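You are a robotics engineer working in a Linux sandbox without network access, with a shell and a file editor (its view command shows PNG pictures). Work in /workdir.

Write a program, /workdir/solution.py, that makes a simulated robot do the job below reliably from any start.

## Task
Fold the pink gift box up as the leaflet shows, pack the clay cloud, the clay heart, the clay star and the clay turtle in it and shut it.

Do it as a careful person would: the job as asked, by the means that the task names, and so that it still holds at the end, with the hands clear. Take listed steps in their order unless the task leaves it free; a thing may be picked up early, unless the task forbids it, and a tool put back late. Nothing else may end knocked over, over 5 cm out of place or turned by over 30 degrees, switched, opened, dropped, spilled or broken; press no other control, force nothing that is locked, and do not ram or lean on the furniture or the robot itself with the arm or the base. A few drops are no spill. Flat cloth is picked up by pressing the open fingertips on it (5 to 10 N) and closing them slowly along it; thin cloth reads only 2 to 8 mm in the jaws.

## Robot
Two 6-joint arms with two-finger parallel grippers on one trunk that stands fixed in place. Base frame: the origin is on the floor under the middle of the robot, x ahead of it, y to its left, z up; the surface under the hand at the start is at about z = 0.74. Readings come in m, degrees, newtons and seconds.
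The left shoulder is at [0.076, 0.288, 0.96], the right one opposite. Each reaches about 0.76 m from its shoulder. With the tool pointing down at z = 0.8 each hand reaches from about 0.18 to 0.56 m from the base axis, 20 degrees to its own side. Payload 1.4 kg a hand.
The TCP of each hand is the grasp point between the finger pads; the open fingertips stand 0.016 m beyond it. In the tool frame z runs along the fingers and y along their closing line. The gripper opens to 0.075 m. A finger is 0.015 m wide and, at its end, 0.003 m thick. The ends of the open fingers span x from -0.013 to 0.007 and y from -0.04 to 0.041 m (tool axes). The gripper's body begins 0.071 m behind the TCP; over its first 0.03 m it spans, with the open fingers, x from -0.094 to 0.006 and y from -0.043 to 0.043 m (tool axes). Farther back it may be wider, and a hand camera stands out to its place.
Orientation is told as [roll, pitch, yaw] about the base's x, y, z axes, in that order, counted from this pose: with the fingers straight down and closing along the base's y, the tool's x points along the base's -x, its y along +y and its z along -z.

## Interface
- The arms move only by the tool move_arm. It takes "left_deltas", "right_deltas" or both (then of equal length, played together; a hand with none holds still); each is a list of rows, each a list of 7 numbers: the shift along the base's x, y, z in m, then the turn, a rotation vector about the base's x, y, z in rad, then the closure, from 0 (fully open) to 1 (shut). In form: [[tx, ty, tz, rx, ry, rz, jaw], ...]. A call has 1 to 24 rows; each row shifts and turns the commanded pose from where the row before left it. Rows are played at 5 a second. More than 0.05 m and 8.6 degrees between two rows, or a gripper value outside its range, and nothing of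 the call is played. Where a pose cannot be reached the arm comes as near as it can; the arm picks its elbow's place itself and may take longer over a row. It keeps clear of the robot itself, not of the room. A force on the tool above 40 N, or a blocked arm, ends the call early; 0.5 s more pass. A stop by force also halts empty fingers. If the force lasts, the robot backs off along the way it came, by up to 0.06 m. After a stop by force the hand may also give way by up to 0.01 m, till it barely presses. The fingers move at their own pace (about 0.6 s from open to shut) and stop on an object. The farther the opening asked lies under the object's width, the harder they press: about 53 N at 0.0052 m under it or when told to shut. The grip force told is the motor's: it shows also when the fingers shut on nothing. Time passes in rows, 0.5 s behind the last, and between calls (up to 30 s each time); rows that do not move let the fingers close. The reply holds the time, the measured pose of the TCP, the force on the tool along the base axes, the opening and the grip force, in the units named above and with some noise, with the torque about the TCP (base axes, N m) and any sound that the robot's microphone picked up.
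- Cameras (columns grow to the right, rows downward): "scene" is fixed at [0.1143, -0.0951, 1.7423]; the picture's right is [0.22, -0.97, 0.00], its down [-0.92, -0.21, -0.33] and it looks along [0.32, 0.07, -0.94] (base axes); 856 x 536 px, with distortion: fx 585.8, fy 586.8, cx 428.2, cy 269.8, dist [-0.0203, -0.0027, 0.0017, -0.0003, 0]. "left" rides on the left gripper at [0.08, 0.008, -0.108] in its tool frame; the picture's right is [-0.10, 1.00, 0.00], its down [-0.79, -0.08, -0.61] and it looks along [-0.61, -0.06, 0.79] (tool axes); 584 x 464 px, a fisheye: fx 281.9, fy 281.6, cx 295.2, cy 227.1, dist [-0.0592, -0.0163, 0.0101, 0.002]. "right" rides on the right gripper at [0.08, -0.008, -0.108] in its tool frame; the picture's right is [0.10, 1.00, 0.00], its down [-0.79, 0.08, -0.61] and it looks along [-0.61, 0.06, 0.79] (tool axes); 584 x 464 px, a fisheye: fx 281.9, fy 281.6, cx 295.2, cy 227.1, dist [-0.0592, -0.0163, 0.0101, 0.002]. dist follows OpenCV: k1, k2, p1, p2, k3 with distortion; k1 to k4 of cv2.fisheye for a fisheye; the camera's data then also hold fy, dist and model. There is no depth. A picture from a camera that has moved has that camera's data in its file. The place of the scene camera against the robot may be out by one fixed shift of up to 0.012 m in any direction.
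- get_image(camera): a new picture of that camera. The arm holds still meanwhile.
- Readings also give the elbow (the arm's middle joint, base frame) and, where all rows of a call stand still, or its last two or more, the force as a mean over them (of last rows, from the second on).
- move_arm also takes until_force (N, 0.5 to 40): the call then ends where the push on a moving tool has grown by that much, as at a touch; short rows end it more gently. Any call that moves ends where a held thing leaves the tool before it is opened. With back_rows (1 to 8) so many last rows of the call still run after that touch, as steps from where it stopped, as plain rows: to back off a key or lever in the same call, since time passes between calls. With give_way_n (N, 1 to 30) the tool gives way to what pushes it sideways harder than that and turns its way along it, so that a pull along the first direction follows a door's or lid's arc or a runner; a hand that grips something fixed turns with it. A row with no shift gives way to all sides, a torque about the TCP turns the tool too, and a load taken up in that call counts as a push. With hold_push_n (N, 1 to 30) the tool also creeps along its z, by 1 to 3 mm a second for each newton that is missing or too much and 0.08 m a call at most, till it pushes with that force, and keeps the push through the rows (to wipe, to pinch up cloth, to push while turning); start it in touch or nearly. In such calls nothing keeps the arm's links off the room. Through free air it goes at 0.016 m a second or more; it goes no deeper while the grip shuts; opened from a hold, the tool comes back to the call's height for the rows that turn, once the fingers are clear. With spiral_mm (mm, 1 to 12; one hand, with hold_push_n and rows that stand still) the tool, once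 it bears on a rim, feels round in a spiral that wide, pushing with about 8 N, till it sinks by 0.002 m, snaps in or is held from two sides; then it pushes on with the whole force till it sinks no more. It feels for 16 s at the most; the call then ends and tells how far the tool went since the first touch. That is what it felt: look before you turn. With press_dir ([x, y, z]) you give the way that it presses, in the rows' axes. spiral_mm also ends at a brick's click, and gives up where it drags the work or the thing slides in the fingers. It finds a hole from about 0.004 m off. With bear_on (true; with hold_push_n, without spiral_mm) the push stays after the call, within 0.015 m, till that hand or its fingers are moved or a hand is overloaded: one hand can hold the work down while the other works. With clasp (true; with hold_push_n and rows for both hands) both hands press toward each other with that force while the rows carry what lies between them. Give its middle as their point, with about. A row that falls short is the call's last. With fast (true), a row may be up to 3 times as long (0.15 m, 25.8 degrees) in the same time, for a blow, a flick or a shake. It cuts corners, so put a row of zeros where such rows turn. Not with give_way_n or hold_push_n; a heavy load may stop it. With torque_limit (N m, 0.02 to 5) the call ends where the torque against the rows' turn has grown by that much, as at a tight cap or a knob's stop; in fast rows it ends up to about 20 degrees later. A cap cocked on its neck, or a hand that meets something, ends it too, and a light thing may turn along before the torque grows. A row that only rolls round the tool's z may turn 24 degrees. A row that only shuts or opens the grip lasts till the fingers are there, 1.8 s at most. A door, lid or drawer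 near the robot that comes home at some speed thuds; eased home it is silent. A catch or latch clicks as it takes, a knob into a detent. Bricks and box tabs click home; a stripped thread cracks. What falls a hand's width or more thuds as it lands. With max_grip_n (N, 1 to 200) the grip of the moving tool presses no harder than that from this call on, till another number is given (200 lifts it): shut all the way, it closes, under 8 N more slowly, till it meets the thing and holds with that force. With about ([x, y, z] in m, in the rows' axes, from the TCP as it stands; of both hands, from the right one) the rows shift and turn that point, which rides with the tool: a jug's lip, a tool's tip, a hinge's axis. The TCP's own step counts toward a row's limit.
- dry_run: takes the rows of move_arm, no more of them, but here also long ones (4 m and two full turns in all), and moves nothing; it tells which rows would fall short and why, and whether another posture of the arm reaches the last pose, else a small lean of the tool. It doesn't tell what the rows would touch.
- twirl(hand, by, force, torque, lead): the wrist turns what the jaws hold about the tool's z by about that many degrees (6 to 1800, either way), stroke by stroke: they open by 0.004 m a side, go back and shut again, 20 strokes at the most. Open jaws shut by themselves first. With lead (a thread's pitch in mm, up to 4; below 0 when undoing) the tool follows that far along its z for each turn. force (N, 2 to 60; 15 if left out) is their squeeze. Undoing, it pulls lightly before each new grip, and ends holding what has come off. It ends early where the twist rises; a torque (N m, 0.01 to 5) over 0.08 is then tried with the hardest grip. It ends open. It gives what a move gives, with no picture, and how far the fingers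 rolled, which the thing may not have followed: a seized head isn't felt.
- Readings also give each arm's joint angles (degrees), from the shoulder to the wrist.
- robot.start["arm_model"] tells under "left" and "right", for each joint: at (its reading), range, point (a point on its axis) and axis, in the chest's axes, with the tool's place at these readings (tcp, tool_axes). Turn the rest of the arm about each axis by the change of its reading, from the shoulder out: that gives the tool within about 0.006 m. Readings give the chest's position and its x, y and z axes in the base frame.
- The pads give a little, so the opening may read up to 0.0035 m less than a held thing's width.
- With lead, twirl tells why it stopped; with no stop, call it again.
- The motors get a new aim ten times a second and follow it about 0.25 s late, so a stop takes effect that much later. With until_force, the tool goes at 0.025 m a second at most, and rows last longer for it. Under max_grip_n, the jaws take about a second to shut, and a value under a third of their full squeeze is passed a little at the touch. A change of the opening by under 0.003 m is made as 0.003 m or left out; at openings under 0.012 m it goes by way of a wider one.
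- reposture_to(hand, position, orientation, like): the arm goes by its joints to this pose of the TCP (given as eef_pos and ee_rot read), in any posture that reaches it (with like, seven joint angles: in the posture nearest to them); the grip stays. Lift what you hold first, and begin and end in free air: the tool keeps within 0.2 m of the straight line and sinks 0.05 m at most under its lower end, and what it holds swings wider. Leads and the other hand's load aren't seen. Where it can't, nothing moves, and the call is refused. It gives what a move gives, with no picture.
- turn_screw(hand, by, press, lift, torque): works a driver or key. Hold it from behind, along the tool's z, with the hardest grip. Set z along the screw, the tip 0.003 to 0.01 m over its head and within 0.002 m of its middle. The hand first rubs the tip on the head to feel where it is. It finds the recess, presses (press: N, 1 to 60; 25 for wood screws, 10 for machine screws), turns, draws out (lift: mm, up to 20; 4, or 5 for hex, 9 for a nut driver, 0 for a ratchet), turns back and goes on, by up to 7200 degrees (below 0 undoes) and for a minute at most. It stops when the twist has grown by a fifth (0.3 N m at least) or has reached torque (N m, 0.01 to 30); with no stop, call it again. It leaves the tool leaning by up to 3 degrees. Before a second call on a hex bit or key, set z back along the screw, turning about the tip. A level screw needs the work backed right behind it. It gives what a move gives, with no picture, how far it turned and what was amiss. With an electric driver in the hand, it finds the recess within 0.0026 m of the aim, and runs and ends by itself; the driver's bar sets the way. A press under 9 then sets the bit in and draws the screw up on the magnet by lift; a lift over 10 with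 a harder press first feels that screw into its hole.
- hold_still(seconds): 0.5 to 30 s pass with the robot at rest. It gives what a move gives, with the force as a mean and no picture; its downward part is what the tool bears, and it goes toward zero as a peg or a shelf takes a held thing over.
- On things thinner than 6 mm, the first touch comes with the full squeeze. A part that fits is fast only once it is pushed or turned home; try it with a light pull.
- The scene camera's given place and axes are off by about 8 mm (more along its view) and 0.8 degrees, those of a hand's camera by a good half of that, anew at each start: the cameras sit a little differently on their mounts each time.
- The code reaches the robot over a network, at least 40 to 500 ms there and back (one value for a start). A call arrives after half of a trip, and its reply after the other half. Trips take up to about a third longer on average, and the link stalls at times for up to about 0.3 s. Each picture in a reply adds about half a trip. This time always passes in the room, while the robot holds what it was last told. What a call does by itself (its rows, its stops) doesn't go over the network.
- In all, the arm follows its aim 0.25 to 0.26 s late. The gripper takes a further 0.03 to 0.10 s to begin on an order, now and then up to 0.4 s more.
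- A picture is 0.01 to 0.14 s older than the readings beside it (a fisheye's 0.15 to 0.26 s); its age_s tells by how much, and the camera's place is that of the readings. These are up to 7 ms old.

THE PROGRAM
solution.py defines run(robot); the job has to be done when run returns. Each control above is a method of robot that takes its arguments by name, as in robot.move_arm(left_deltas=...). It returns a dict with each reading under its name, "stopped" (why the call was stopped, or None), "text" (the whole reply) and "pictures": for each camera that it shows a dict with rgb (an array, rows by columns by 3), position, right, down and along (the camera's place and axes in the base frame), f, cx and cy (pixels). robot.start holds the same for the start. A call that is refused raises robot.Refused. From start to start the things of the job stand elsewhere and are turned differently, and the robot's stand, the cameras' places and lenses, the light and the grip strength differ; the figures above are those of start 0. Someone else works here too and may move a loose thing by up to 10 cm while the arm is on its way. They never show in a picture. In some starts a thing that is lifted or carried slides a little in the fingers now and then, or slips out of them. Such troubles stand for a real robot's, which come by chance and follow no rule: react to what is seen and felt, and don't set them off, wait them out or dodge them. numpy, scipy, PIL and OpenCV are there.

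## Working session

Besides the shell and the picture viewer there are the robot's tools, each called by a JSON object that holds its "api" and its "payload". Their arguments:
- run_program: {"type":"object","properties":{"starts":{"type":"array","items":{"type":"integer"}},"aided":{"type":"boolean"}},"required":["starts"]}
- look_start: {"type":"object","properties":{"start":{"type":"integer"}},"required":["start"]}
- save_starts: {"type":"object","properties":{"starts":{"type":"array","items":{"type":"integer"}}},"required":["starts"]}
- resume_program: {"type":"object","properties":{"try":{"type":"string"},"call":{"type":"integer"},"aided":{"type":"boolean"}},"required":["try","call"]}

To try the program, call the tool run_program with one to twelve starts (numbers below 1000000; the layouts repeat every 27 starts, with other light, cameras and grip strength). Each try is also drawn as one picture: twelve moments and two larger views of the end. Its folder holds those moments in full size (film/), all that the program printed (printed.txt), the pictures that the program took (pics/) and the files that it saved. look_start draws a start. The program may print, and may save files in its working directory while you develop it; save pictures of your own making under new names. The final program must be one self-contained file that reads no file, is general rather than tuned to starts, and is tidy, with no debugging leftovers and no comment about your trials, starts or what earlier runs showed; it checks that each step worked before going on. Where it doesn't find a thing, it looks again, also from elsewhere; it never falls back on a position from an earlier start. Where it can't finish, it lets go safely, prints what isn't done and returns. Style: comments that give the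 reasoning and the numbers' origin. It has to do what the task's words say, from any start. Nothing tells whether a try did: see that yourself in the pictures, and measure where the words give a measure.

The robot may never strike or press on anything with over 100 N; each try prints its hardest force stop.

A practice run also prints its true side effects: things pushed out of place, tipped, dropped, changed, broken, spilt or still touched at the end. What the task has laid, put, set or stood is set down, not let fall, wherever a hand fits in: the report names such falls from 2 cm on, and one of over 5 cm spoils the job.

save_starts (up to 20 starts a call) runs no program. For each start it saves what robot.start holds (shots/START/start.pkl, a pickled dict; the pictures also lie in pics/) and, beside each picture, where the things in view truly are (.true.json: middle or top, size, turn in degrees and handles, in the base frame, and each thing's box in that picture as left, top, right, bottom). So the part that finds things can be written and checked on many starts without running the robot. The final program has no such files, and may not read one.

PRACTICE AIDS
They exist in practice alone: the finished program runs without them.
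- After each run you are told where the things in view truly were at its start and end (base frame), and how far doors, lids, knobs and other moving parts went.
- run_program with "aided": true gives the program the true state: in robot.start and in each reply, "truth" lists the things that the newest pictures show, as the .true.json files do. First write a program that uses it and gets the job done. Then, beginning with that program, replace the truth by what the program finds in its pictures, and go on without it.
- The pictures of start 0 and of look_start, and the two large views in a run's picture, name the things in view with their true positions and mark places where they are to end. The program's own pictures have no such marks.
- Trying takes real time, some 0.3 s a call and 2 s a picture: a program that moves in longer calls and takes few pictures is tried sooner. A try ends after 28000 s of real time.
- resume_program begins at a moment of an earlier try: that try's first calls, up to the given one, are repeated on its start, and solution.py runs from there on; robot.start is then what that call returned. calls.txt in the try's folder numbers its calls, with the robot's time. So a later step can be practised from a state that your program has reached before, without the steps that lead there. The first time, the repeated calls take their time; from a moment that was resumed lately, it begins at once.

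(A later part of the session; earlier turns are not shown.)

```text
truly, at the start (base frame, m): pink gift box middle [0.396, -0.045, 0.741], turned -121.0 degrees; clay cloud middle [0.522, 0.106, 0.749], turned 26.0 degrees; pink gift box inside top [0.398, -0.046, 0.743], turned -121.0 degrees; clay heart middle [0.409, 0.23, 0.749], turned 1.0 degrees; clay star middle [0.632, -0.314, 0.749], turned 129.0 degrees; clay turtle middle [0.765, -0.162, 0.749], turned -39.0 degrees; pink gift box left front ear middle [0.357, 0.098, 0.741], turned to -0.0 degrees (shut 90.0, open 0.0); pink gift box right side middle [0.344, -0.132, 0.741], turned to -0.0 degrees (shut 90.0, open 0.0); pink gift box right front ear middle [0.252, -0.076, 0.741], turned to -0.0 degrees (shut 90.0, open 0.0); pink gift box inner wall middle [0.256, 0.04, 0.741], turned to 0.0 degrees (shut 90.0, open 0.0); pink gift box wall top middle [0.28, 0.026, 0.741], turned to -0.0 degrees (shut 90.0, open 0.0); pink gift box front wall middle [0.305, 0.011, 0.741], turned to -0.0 degrees (shut 90.0, open 0.0); pink gift box right back ear middle [0.435, -0.187, 0.741], turned to 0.0 degrees (shut 90.0, open 0.0); pink gift box left side middle [0.449, 0.042, 0.741], turned to -0.0 degrees (shut 90.0, open 0.0); pink gift box back wall middle [0.488, -0.101, 0.741], turned to -0.0 degrees (shut 90.0, open 0.0); pink gift box right lid wing middle [0.531, -0.234, 0.741], turned to 0.0 degrees (shut 90.0, open 0.0)
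truly, at the end (base frame, m): pink gift box middle [0.325, 0.027, 0.742], turned -138.0 degrees; clay cloud middle [0.437, 0.39, 0.749], turned 155.0 degrees; pink gift box inside top [0.326, 0.026, 0.743], turned -138.0 degrees; clay heart middle [0.376, 0.387, 0.749], turned -58.0 degrees; clay star middle [0.5, 0.384, 0.749], turned -69.0 degrees; clay turtle middle [0.298, 0.351, 0.749], turned 175.0 degrees; pink gift box left front ear middle [0.328, 0.176, 0.742], turned to 0.0 degrees (shut 90.0, open 0.0); pink gift box inner wall middle [0.214, 0.149, 0.741], turned to -0.0 degrees (shut 90.0, open 0.0); pink gift box wall top middle [0.233, 0.128, 0.741], turned to 0.0 degrees (shut 90.0, open 0.0); pink gift box front wall middle [0.253, 0.107, 0.741], turned to -0.0 degrees (shut 90.0, open 0.0); pink gift box right lid wing middle [0.401, -0.191, 0.742], turned to 0.0 degrees (shut 90.0, open 0.0); pink gift box right back ear middle [0.322, -0.12, 0.742], turned to 0.0 degrees (shut 90.0, open 0.0); pink gift box left side middle [0.401, 0.096, 0.742], turned to 0.0 degrees (shut 90.0, open 0.0); pink gift box right front ear middle [0.177, 0.038, 0.742], turned to 0.0 degrees (shut 90.0, open 0.0); pink gift box right side middle [0.25, -0.042, 0.742], turned to 0.0 degrees (shut 90.0, open 0.0); pink gift box lid middle [0.466, -0.127, 0.742], turned to 0.0 degrees (shut 90.0, open 0.0)
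truly, parts that move: pink gift box left front ear turns from 90 (shut) to 0 (open) degrees: -0 at the start, -0 to -0 on the way, 0 at the end; pink gift box right side turns from 90 (shut) to 0 (open) degrees: -0 at the start, -0 to -0 on the way, 0 at the end; pink gift box right front ear turns from 90 (shut) to 0 (open) degrees: -0 at the start, -0 to -0 on the way, 0 at the end; pink gift box inner wall turns from 90 (shut) to 0 (open) degrees: 0 at the start, 0 to 0 on the way, -0 at the end; pink gift box wall top turns from 90 (shut) to 0 (open) degrees: -0 at the start, -0 to -0 on the way, 0 at the end; pink gift box front wall turns from 90 (shut) to 0 (open) degrees: -0 at the start, -0 to -0 on the way, -0 at the end; pink gift box right back ear turns from 90 (shut) to 0 (open) degrees: 0 at the start, 0 to 0 on the way, 0 at the end; pink gift box left side turns from 90 (shut) to 0 (open) degrees: -0 at the start, -0 to -0 on the way, 0 at the end
Trouble in raising the first side: no way to reach it
Trouble in raising the first side: no way to reach it
Trouble in raising the first side: no way to reach it
DEV STOP before raising the first side

start 16: the program ran to its end; ended at 1408 s after 620 calls; force stops 0; side effects: none; picture: runs/063_start16/film.png
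truly, at the start (base frame, m): pink gift box middle [0.425, -0.007, 0.741], turned -93.0 degrees; clay cloud middle [0.34, 0.222, 0.749], turned -35.0 degrees; pink gift box inside top [0.427, -0.007, 0.743], turned -93.0 degrees; clay heart middle [0.467, 0.324, 0.749], turned -115.0 degrees; clay star middle [0.381, -0.269, 0.749], turned -31.0 degrees; clay turtle middle [0.458, -0.196, 0.749], turned -45.0 degrees; pink gift box right front ear middle [0.312, -0.103, 0.741], turned to -0.0 degrees (shut 90.0, open 0.0); pink gift box left front ear middle [0.323, 0.101, 0.741], turned to -0.0 degrees (shut 90.0, open 0.0); pink gift box right side middle [0.419, -0.109, 0.741], turned to -0.0 degrees (shut 90.0, open 0.0); pink gift box front wall middle [0.318, -0.001, 0.741], turned to -0.0 degrees (shut 90.0, open 0.0); pink gift box wall top middle [0.289, 0.001, 0.741], turned to -0.0 degrees (shut 90.0, open 0.0); pink gift box left side middle [0.431, 0.095, 0.741], turned to -0.0 degrees (shut 90.0, open 0.0); pink gift box inner wall middle [0.261, 0.002, 0.741], turned to 0.0 degrees (shut 90.0, open 0.0); pink gift box left back ear middle [0.537, 0.089, 0.741], turned to 0.0 degrees (shut 90.0, open 0.0); pink gift box right back ear middle [0.526, -0.115, 0.741], turned to 0.0 degrees (shut 90.0, open 0.0); pink gift box back wall middle [0.532, -0.013, 0.741], turned to -0.0 degrees (shut 90.0, open 0.0)
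truly, at the end (base frame, m): pink gift box middle [0.43, -0.007, 0.741], turned 45.0 degrees; clay cloud middle [0.317, 0.404, 0.749], turned -34.0 degrees; pink gift box inside top [0.429, -0.006, 0.743], turned 45.0 degrees; clay heart middle [0.421, -0.049, 0.752], turned 6.0 degrees; clay star middle [0.438, 0.034, 0.752], turned 160.0 degrees; clay turtle middle [0.385, 0.412, 0.749], turned -121.0 degrees; pink gift box lid flap middle [0.24, 0.182, 0.828], turned to 88.9 degrees (shut 90.0, open 0.0); pink gift box right lid wing middle [0.339, 0.183, 0.803], turned to 93.2 degrees (shut 90.0, open 0.0); pink gift box lid middle [0.286, 0.135, 0.784], turned to -1.1 degrees (shut 90.0, open 0.0); pink gift box left lid wing middle [0.239, 0.082, 0.803], turned to 92.8 degrees (shut 90.0, open 0.0); pink gift box left side middle [0.376, -0.061, 0.767], turned to 89.7 degrees (shut 90.0, open 0.0); pink gift box back wall middle [0.355, 0.068, 0.75], turned to 20.0 degrees (shut 90.0, open 0.0); pink gift box right back ear middle [0.408, 0.082, 0.767], turned to 89.9 degrees (shut 90.0, open 0.0); pink gift box left back ear middle [0.341, 0.014, 0.767], turned to 90.0 degrees (shut 90.0, open 0.0); pink gift box wall top middle [0.486, -0.062, 0.792], turned to 93.1 degrees (shut 90.0, open 0.0); pink gift box front wall middle [0.488, -0.064, 0.767], turned to 89.5 degrees (shut 90.0, open 0.0)
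truly, parts that move: pink gift box right front ear turns from 90 (shut) to 0 (open) degrees: -0 at the start, -31.9 to 140.6 on the way, 89.6 at the end; pink gift box left front ear turns from 90 (shut) to 0 (open) degrees: -0 at the start, -27.9 to 141.3 on the way, 89.6 at the end; pink gift box right side turns from 90 (shut) to 0 (open) degrees: -0 at the start, -0.3 to 149.6 on the way, 90.3 at the end; pink gift box front wall turns from 90 (shut) to 0 (open) degrees: -0 at the start, -0 to 90.7 on the way, 89.5 at the end; pink gift box wall top turns from 90 (shut) to 0 (open) degrees: -0 at the start, -0 to 97.9 on the way, 93.1 at the end; pink gift box left side turns from 90 (shut) to 0 (open) degrees: -0 at the start, -0 to 148.5 on the way, 89.7 at the end; pink gift box inner wall turns from 90 (shut) to 0 (open) degrees: 0 at the start, 0 to 109.3 on the way, 86 at the end; pink gift box left back ear turns from 90 (shut) to 0 (open) degrees: 0 at the start, -28.2 to 152.3 on the way, 90 at the end
Trouble in raising the back: no way to reach it
Trouble in raising the back: no way to reach it
Trouble in raising the back: no way to reach it
DEV STOP before raising the back

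start 19: the program ran to its end; ended at 1190 s after 524 calls; force stops 1, the hardest at 40 N; side effects: none; picture: runs/063_start19/film.png
truly, at the start (base frame, m): pink gift box middle [0.35, 0.018, 0.741], turned -93.0 degrees; clay cloud middle [0.424, 0.207, 0.749], turned -146.0 degrees; pink gift box inside top [0.352, 0.018, 0.743], turned -93.0 degrees; clay heart middle [0.338, 0.32, 0.749], turned 172.0 degrees; clay star middle [0.479, -0.173, 0.749], turned -18.0 degrees; clay turtle middle [0.369, -0.171, 0.749], turned 141.0 degrees; pink gift box left side middle [0.356, 0.12, 0.741], turned to -0.0 degrees (shut 90.0, open 0.0); pink gift box left back ear middle [0.462, 0.114, 0.741], turned to 0.0 degrees (shut 90.0, open 0.0); pink gift box left front ear middle [0.249, 0.126, 0.741], turned to -0.0 degrees (shut 90.0, open 0.0); pink gift box back wall middle [0.457, 0.012, 0.741], turned to -0.0 degrees (shut 90.0, open 0.0); pink gift box front wall middle [0.243, 0.025, 0.741], turned to -0.0 degrees (shut 90.0, open 0.0); pink gift box wall top middle [0.214, 0.026, 0.741], turned to -0.0 degrees (shut 90.0, open 0.0); pink gift box left lid wing middle [0.567, 0.097, 0.741], turned to 0.0 degrees (shut 90.0, open 0.0); pink gift box inner wall middle [0.185, 0.028, 0.741], turned to 0.0 degrees (shut 90.0, open 0.0); pink gift box right side middle [0.344, -0.084, 0.741], turned to -0.0 degrees (shut 90.0, open 0.0); pink gift box lid middle [0.559, 0.006, 0.741], turned to 0.0 degrees (shut 90.0, open 0.0)
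truly, at the end (base frame, m): pink gift box middle [0.471, -0.097, 0.741], turned -137.0 degrees; clay cloud middle [0.28, 0.405, 0.749], turned -85.0 degrees; pink gift box inside top [0.473, -0.098, 0.743], turned -137.0 degrees; clay heart middle [0.338, 0.32, 0.749], turned 172.0 degrees; clay star middle [0.357, 0.402, 0.749], turned 87.0 degrees; clay turtle middle [0.432, 0.4, 0.749], turned 26.0 degrees; pink gift box right side middle [0.415, -0.149, 0.767], turned to 90.0 degrees (shut 90.0, open 0.0); pink gift box right back ear middle [0.49, -0.187, 0.767], turned to 89.9 degrees (shut 90.0, open 0.0); pink gift box wall top middle [0.418, -0.039, 0.792], turned to 93.5 degrees (shut 90.0, open 0.0); pink gift box right lid wing middle [0.549, -0.315, 0.742], turned to 1.2 degrees (shut 90.0, open 0.0); pink gift box inner wall middle [0.421, -0.042, 0.767], turned to 85.6 degrees (shut 90.0, open 0.0); pink gift box front wall middle [0.416, -0.037, 0.767], turned to 89.5 degrees (shut 90.0, open 0.0); pink gift box back wall middle [0.544, -0.175, 0.742], turned to 0.9 degrees (shut 90.0, open 0.0); pink gift box left back ear middle [0.56, -0.122, 0.767], turned to 89.7 degrees (shut 90.0, open 0.0); box leaflet middle [0.662, 0.368, 0.873], turned -84.0 degrees; pink gift box lid middle [0.614, -0.25, 0.742], turned to -1.1 degrees (shut 90.0, open 0.0)
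truly, parts that move: pink gift box left side turns from 90 (shut) to 0 (open) degrees: -0 at the start, -0.4 to 151.9 on the way, 89.8 at the end; pink gift box left back ear turns from 90 (shut) to 0 (open) degrees: 0 at the start, -40.8 to 151.6 on the way, 89.7 at the end; pink gift box left front ear turns from 90 (shut) to 0 (open) degrees: -0 at the start, -40.3 to 141.5 on the way, 89.6 at the end; pink gift box back wall turns from 90 (shut) to 0 (open) degrees: -0 at the start, -0 to 15.2 on the way, 0.9 at the end; pink gift box front wall turns from 90 (shut) to 0 (open) degrees: -0 at the start, -0.2 to 90.6 on the way, 89.5 at the end; pink gift box wall top turns from 90 (shut) to 0 (open) degrees: -0 at the start, -4 to 97.7 on the way, 93.5 at the end; pink gift box left lid wing turns from 90 (shut) to 0 (open) degrees: 0 at the start, 0 to 0 on the way, -0 at the end; pink gift box inner wall turns from 90 (shut) to 0 (open) degrees: 0 at the start, -3.5 to 111.2 on the way, 85.6 at the end
Trouble in putting the star aside: stopped in row 11 (right hand): the held thing left the tool; the commanded pose is now the mea
Trouble in rolling the front over: stopped in row 6 (left hand): the force on the tool passed its limit at 40 N (the readings are 
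Trouble in rolling the front over: the tabs have not clicked
DEV STOP before rolling the front over

start 20: the program ran to its end; ended at 1503 s after 726 calls; force stops 0; side effects: none; picture: runs/063_start20/film.png
truly, at the start (base frame, m): pink gift box middle [0.406, -0.016, 0.741], turned -108.0 degrees; clay cloud middle [0.451, 0.248, 0.749], turned -105.0 degrees; pink gift box inside top [0.407, -0.017, 0.743], turned -108.0 degrees; clay heart middle [0.33, 0.183, 0.749], turned 16.0 degrees; clay star middle [0.488, -0.203, 0.749], turned -5.0 degrees; clay turtle middle [0.764, -0.178, 0.749], turned -144.0 degrees; pink gift box left front ear middle [0.334, 0.114, 0.741], turned to -0.0 degrees (shut 90.0, open 0.0)
truly, at the end (base frame, m): pink gift box middle [0.436, 0.043, 0.741], turned -12.0 degrees; pink gift box left back ear middle [0.406, 0.13, 0.767], turned to 89.4 degrees (shut 90.0, open 0.0); pink gift box left lid wing middle [0.367, 0.061, 0.788], turned to 92.8 degrees (shut 90.0, open 0.0); pink gift box back wall middle [0.454, 0.125, 0.767], turned to 86.6 degrees (shut 90.0, open 0.0); pink gift box left side middle [0.361, 0.06, 0.767], turned to 89.8 degrees (shut 90.0, open 0.0); pink gift box lid middle [0.438, 0.053, 0.807], turned to 82.7 degrees (shut 90.0, open 0.0); pink gift box wall top middle [0.419, -0.033, 0.792], turned to 92.4 degrees (shut 90.0, open 0.0); pink gift box lid flap middle [0.421, -0.024, 0.8], turned to 92.3 degrees (shut 90.0, open 0.0); pink gift box front wall middle [0.418, -0.036, 0.767], turned to 89.5 degrees (shut 90.0, open 0.0); pink gift box inner wall middle [0.42, -0.03, 0.767], turned to 86.8 degrees (shut 90.0, open 0.0); pink gift box right side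 middle [0.51, 0.027, 0.767], turned to 90.9 degrees (shut 90.0, open 0.0)
truly, parts that move: pink gift box left front ear turns from 90 (shut) to 0 (open) degrees: -0 at the start, -29.2 to 141.8 on the way, 89.6 at the end; pink gift box inner wall turns from 90 (shut) to 0 (open) degrees: 0 at the start, 0 to 108.9 on the way, 86.8 at the end; pink gift box wall top turns from 90 (shut) to 0 (open) degrees: -0 at the start, -0 to 96.9 on the way, 92.4 at the end; pink gift box left side turns from 90 (shut) to 0 (open) degrees: -0 at the start, -0.3 to 148.9 on the way, 89.8 at the end; pink gift box front wall turns from 90 (shut) to 0 (open) degrees: -0 at the start, -0 to 90.9 on the way, 89.5 at the end; pink gift box right front ear turns from 90 (shut) to 0 (open) degrees: -0 at the start, -10.6 to 141.9 on the way, 89.6 at the end; pink gift box right side turns from 90 (shut) to 0 (open) degrees: -0 at the start, -0 to 139.7 on the way, 90.9 at the end; pink gift box right back ear turns from 90 (shut) to 0 (open) degrees: 0 at the start, -10.6 to 151.8 on the way, 89.5 at the end
Trouble in shutting the lid: no way to reach it
Trouble in shutting the lid: no way to reach it
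Trouble in shutting the lid: no way to reach it
DEV STOP before shutting the lid
```

```bash
cd /workdir; ls runs | tail -12
```

```text
063_start0
063_start1
063_start13
063_start14
063_start16
063_start19
063_start2
063_start20
063_start4
063_start5
063_start8
063_start9
```

```bash
cd /workdir
for s in 20 13 0; do echo == $s; grep -v "^   rebase" runs/063_start$s/log.txt | awk '/STEP.*shutting/{p=1} p' | sed 's/front=[0-9]* //; s/inner=[0-9]* //; s/[lr][fb]e=[0-9]* //g; s/ rim=[0-9]*//' | cut -c1-130 | head -34; done
```

```text
== 20
STEP 631 t=1344 shutting the lid
   plan  left [ 0.44  0.06 75.87] score 0.09 ('front', 0.15) 4.8s
   look 636 r ok 179/1 [-4 -2  0] 
   peek 638 clamp [-4 -2  0] tilt 0 back=27 ls=90 rs=91
   peek 642 move [-4  6  0] tilt 0 back=26 ls=90 rs=91
   look 645 l ok 160/11 [-5 -2  0] 
   peek 648 move [-5 -2  0] tilt 1 flap=90 ls=90 lw=93 lid=9 rs=91 rw=93
   peek 650 move [-5 -2  0] tilt 1 flap=109 ls=90 lw=93 lid=12 rs=91 rw=93
   peek 652 move [-5 -2  0] tilt 0 back=90 flap=141 ls=90 lw=93 lid=19 rs=91 rw=93
   peek 658 move [-5 -2  0] tilt 0 back=90 flap=142 ls=90 lw=93 lid=25 rs=91 rw=93
   peek 660 move [-5 -1  0] tilt 0 back=90 flap=141 ls=90 lw=93 lid=32 rw=93
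   peek 662 move [-5 -1  0] tilt 0 back=90 flap=141 ls=90 lw=93 lid=39 rs=91 rw=93
   peek 664 move [-5 -1  0] tilt 0 back=90 flap=141 ls=90 lw=93 lid=46 rs=91 rw=93
   peek 666 move [-4  0  0] tilt 0 back=90 flap=140 ls=90 lw=93 lid=53 rs=91 rw=93
   peek 668 move [-4  0  0] tilt 0 back=90 flap=135 ls=90 lw=93 lid=60 rs=91 rw=93
   peek 670 move [-4  0  0] tilt 0 back=90 flap=134 ls=90 lw=93 lid=67 rs=91 rw=93
   peek 672 move [-4  0  0] tilt 0 back=90 flap=134 ls=90 lw=93 lid=70 rs=91 rw=93
   peek 674 move [-4  1  0] tilt 0 back=90 flap=134 ls=90 lw=93 lid=74 rs=91 rw=93
   peek 676 move [-4  2  0] tilt 0 back=90 flap=133 ls=90 lw=93 lid=71 rs=91 rw=93
   peek 678 move [-2  9 -2] tilt 0 back=90 flap=93 ls=90 lw=93 lid=86 rs=91 rw=93
   peek 680 move [-2  9 -2] tilt 0 back=90 flap=90 ls=90 lw=93 lid=91 rs=91 rw=93
   peek 682 move [-2  8 -2] tilt 0 back=90 flap=90 ls=90 lw=93 lid=92 rs=91 rw=93
   peek 684 move [-2  8 -2] tilt 0 back=90 flap=89 ls=90 lw=93 lid=92 rs=91 rw=93
   peek 686 dwell [-2  8 -2] tilt 0 back=90 flap=89 ls=90 lw=93 lid=92 rs=91 rw=93
   look 689 l ok 144/7 [-4  0  0] flap=92-4 rw=93-4
  state [ 0.432  0.043 77.929] back=88 lid=80 flap=88 ls=89 lw=94 rs=90 rw=89
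STEP 689 t=1432 shutting the lid
Trouble in shutting the lid: no way to reach it
   at 689 [('shut', 1884), ('choose', 2316), ('choose', 1293)]
   look 696 s ok 149/1 x13 [-4 -6  0] back=87-5 lid=83+4 flap=92-4
   look 699 l ok 134/4 x13 [-3 -3  0] flap=92-4 rw=92-4
   look 703 r ok 146/0 [-4  0  0] 
  state [ 0.432  0.043 77.639] back=87 lid=83 flap=89 ls=90 lw=92 rs=91 rw=89
STEP 704 t=1461 shutting the lid
== 13
STEP 718 t=1426 shutting the lid
   plan  right [  0.44  -0.06 -69.22] score 0.36 ('front', 0.15) 4.0s
   look 723 l ok 157/5 [-6  6  2] lbe=85+4
   peek 725 clamp [-6  6  2] tilt 0 back=31 ls=90 rs=90
   look 733 l ok 196/1 [-6  6  1] lbe=85+4
   peek 735 clamp [-6  6  1] tilt 0 back=30 ls=90 rs=90
   peek 738 move [-5  3  1] tilt 1 back=30 ls=90 rs=90 rw=92
   look 741 r ok 184/3 [-5  6  2] 
   peek 744 move [-5  6  2] tilt 1 back=90 flap=88 ls=90 lw=93 lid=9 rs=90 rw=92
   peek 746 move [-5  6  2] tilt 1 back=90 flap=106 ls=90 lw=93 lid=15 rs=90 rw=92
   peek 748 move [-5  5  2] tilt 0 back=90 flap=135 ls=90 lw=93 lid=20 rs=90 rw=92
   peek 754 move [-5  5  2] tilt 0 back=90 flap=135 ls=90 lw=93 lid=27 rs=90 rw=92
   peek 756 move [-5  5  2] tilt 0 back=90 flap=135 ls=90 lw=93 lid=34 rs=90 rw=92
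   peek 758 move [-4  4  2] tilt 0 back=90 flap=138 ls=90 lw=93 lid=40 rs=90 rw=92
   peek 760 move [-4  4  2] tilt 0 back=90 flap=140 ls=90 lw=93 lid=47 rs=90 rw=92
   peek 762 move [-4  4  2] tilt 0 back=90 flap=137 ls=90 lw=93 lid=53 rs=90 rw=92
   peek 764 move [-4  3  2] tilt 0 back=90 flap=138 ls=90 lw=93 lid=60 rs=90 rw=92
   peek 766 move [-4  3  2] tilt 0 back=86 flap=132 ls=90 lw=93 lid=71 rs=90 rw=92
   peek 768 move [-4  3  2] tilt 0 back=90 flap=133 ls=90 lw=93 lid=72 rs=90 rw=92
   peek 770 move [-4  3  2] tilt 0 back=90 flap=134 ls=90 lw=93 lid=75 rs=90 rw=92
   peek 772 move [-4  3  2] tilt 0 back=86 flap=133 ls=90 lw=93 lid=76 rs=90 rw=92
   peek 774 move [-4  3  2] tilt 0 back=85 flap=123 ls=90 lw=93 lid=71 rs=90 rw=92
   peek 776 move [-4  3  2] tilt 0 back=85 flap=119 ls=90 lw=92 lid=74 rs=90 rw=92
   peek 778 move [-4  3  2] tilt 2 back=86 flap=118 ls=90 lw=92 lid=77 rs=90 rw=91
   peek 780 move [-5  5  2] tilt 13 back=87 flap=117 ls=90 lw=91 lid=91 rs=90 rw=91
   peek 782 dwell [-5  6  2] tilt 12 back=87 flap=117 ls=90 lw=91 lid=91 rs=90 rw=91
   look 785 r BAD 75/37 x4 [-3 -5  4] tilt 18 flap=117-29
Trouble in shutting the lid: the card does not look as it should
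   at 785 [('shut', 1906), ('look', 939)]
   look 789 s ok 159/0 x13 [-3  8  1] 
   look 792 l ok 169/1 x13 [-3  8  1] 
   look 796 r ok 199/2 [-4  9  1]-5
  state [  0.421  -0.111 -59.548] back=49 lid=59 flap=88 ls=92 lw=91 rs=88 rw=89
STEP 797 t=1554 shutting the lid
== 0
STEP 679 t=1408 shutting the lid
   plan  right [  0.42  -0.07 -68.65] score 0.31 ('front', 0.15) 4.3s
   look 684 l ok 150/5 [-7 -7 -1]-4 rfe=90-4
   peek 686 clamp [-7 -7 -1] tilt 0 back=30 ls=91 rs=91
   look 694 l ok 196/4 [-7 -8 -2] rfe=90-4-6
   peek 696 clamp [-7 -8 -2] tilt 0 back=29 flap=89 ls=91 rs=91 rw=93
   peek 699 move [ -6 -10  -1] tilt 3 back=29 ls=91 rs=91 rw=93
   look 702 r ok 142/8 [-6 -9 -1] tilt 3 rfe=90-4-10
   peek 705 move [-6 -9 -1] tilt 3 flap=89 ls=91 lw=88 lid=7 rs=91 rw=93
   peek 707 move [ -5 -10  -1] tilt 3 flap=119 ls=91 lw=88 lid=12 rs=91 rw=93
   !! 708 {'stopped': 'stopped in row 2 (right hand): the held thing left the tool; the commanded pose is now the measured one'}
   peek 710 move [ -4 -12   0] tilt 1 back=90 flap=143 ls=91 lw=88 lid=15 rs=91 rw=93
   peek 716 move [ -1 -17  -1] tilt 0 back=90 flap=144 ls=91 lw=88 lid=22 rs=91 rw=93
   peek 718 move [ -1 -19  -1] tilt 0 back=90 flap=144 ls=91 lw=88 lid=28 rs=91 rw=93
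   peek 720 move [ -1 -19  -1] tilt 0 back=90 flap=146 ls=91 lw=88 lid=35 rs=91 rw=93
   peek 722 move [  0 -20  -1] tilt 0 back=90 flap=146 ls=91 lw=88 lid=42 rs=91 rw=93
   peek 724 move [  0 -21  -1] tilt 0 back=90 flap=141 ls=91 lw=88 lid=49 rs=91 rw=93
   peek 726 move [  0 -21   0] tilt 0 back=90 flap=145 ls=91 lw=89 lid=55 rs=91 rw=93
   peek 728 move [  0 -21   0] tilt 0 back=90 flap=141 ls=91 lw=89 lid=63 rs=91 rw=93
   peek 730 move [  0 -21   0] tilt 0 back=90 flap=142 ls=91 lw=89 lid=66 rs=91 rw=93
   peek 732 move [  0 -21   0] tilt 0 back=86 flap=139 ls=91 lw=89 lid=74 rs=91 rw=93
   peek 734 move [  0 -21   0] tilt 0 back=85 flap=138 ls=91 lw=89 lid=71 rs=91 rw=93
   peek 736 move [  0 -22   0] tilt 0 back=84 flap=129 ls=91 lw=89 lid=66 rs=91 rw=93
   peek 738 move [  0 -22   0] tilt 0 back=84 flap=129 ls=91 lw=89 lid=66 rs=91 rw=92
   peek 740 move [ -1 -22   0] tilt 1 back=84 flap=128 ls=91 lw=89 lid=68 rs=91 rw=92
   peek 742 move [ -3 -15   0] tilt 22 flap=129 ls=91 lw=89 lid=90 rs=91 rw=91
   peek 744 dwell [ -3 -15   0] tilt 22 flap=129 ls=91 lw=89 lid=90 rs=91 rw=91
   look 747 r BAD 84/25 x4 [ -2 -23   1] flap=128-39 lid=64+26-7 rfe=90-4 back=84+4
   GUARD
   refit 55/30
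  state [  0.413  -0.038 -70.   ] back=84 lid=64 flap=128 ls=91 lw=89 rs=91 rw=91
STEP 747 t=1516 shutting the lid
Trouble in shutting the lid: no way to reach it
   at 747 [('shut', 1884), ('choose', 2316), ('choose', 1293)]
```

View /workdir/runs/063_start20/film.png

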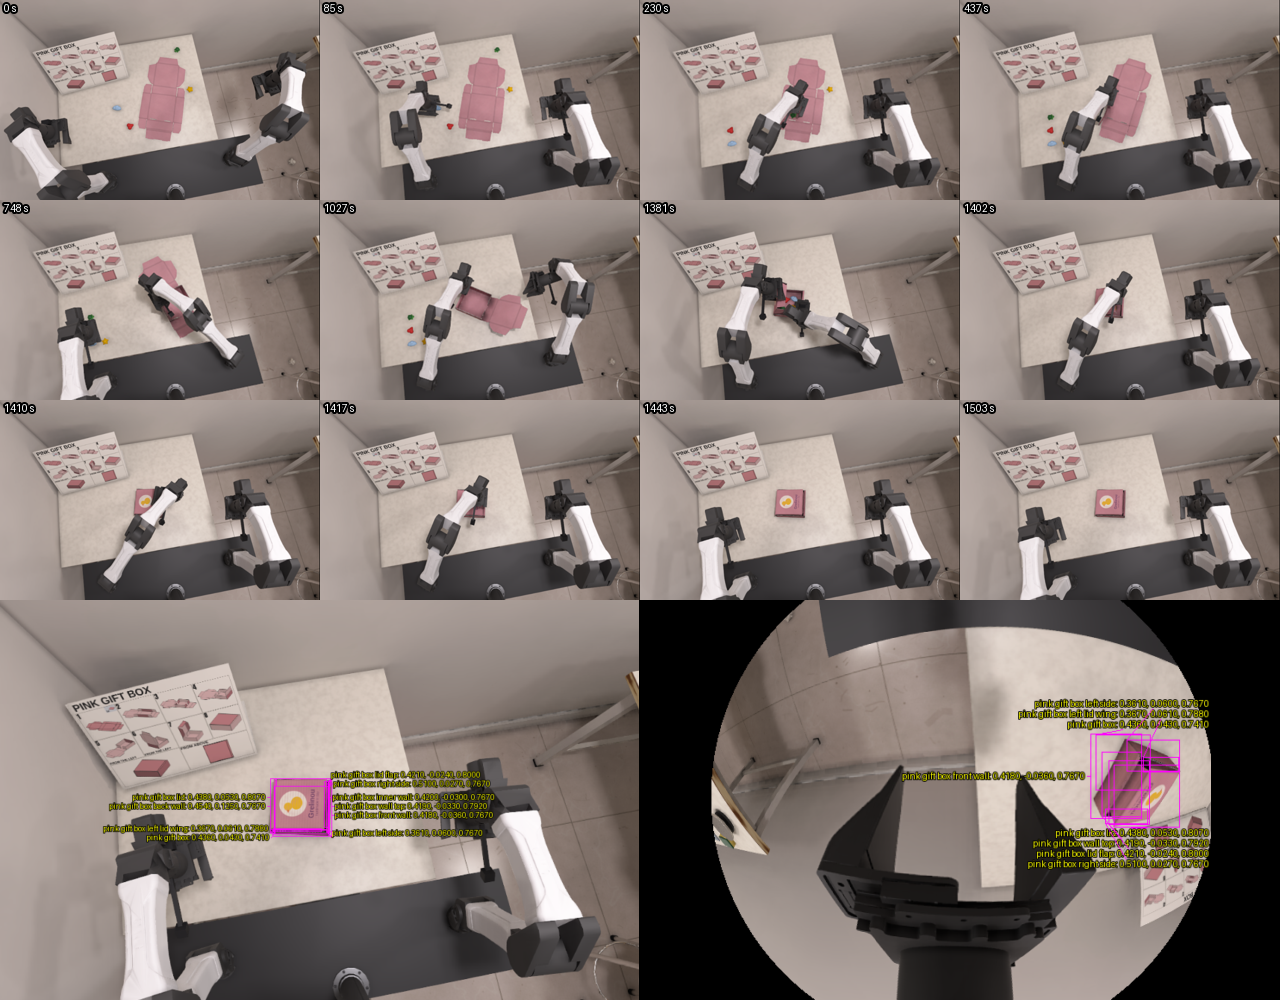

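```bash
cd /workdir; ls; wc -l src/*.py
```

```text
MUJOCO_LOG.TXT
__pycache__
dev
old
pics
runs
shots
solution.py
src
start0
   183 src/a_base.py
   149 src/b_card.py
   306 src/c_arm.py
   427 src/d_sight.py
   380 src/e_work.py
   461 src/f_steps.py
   348 src/g_job.py
  2254 total
```

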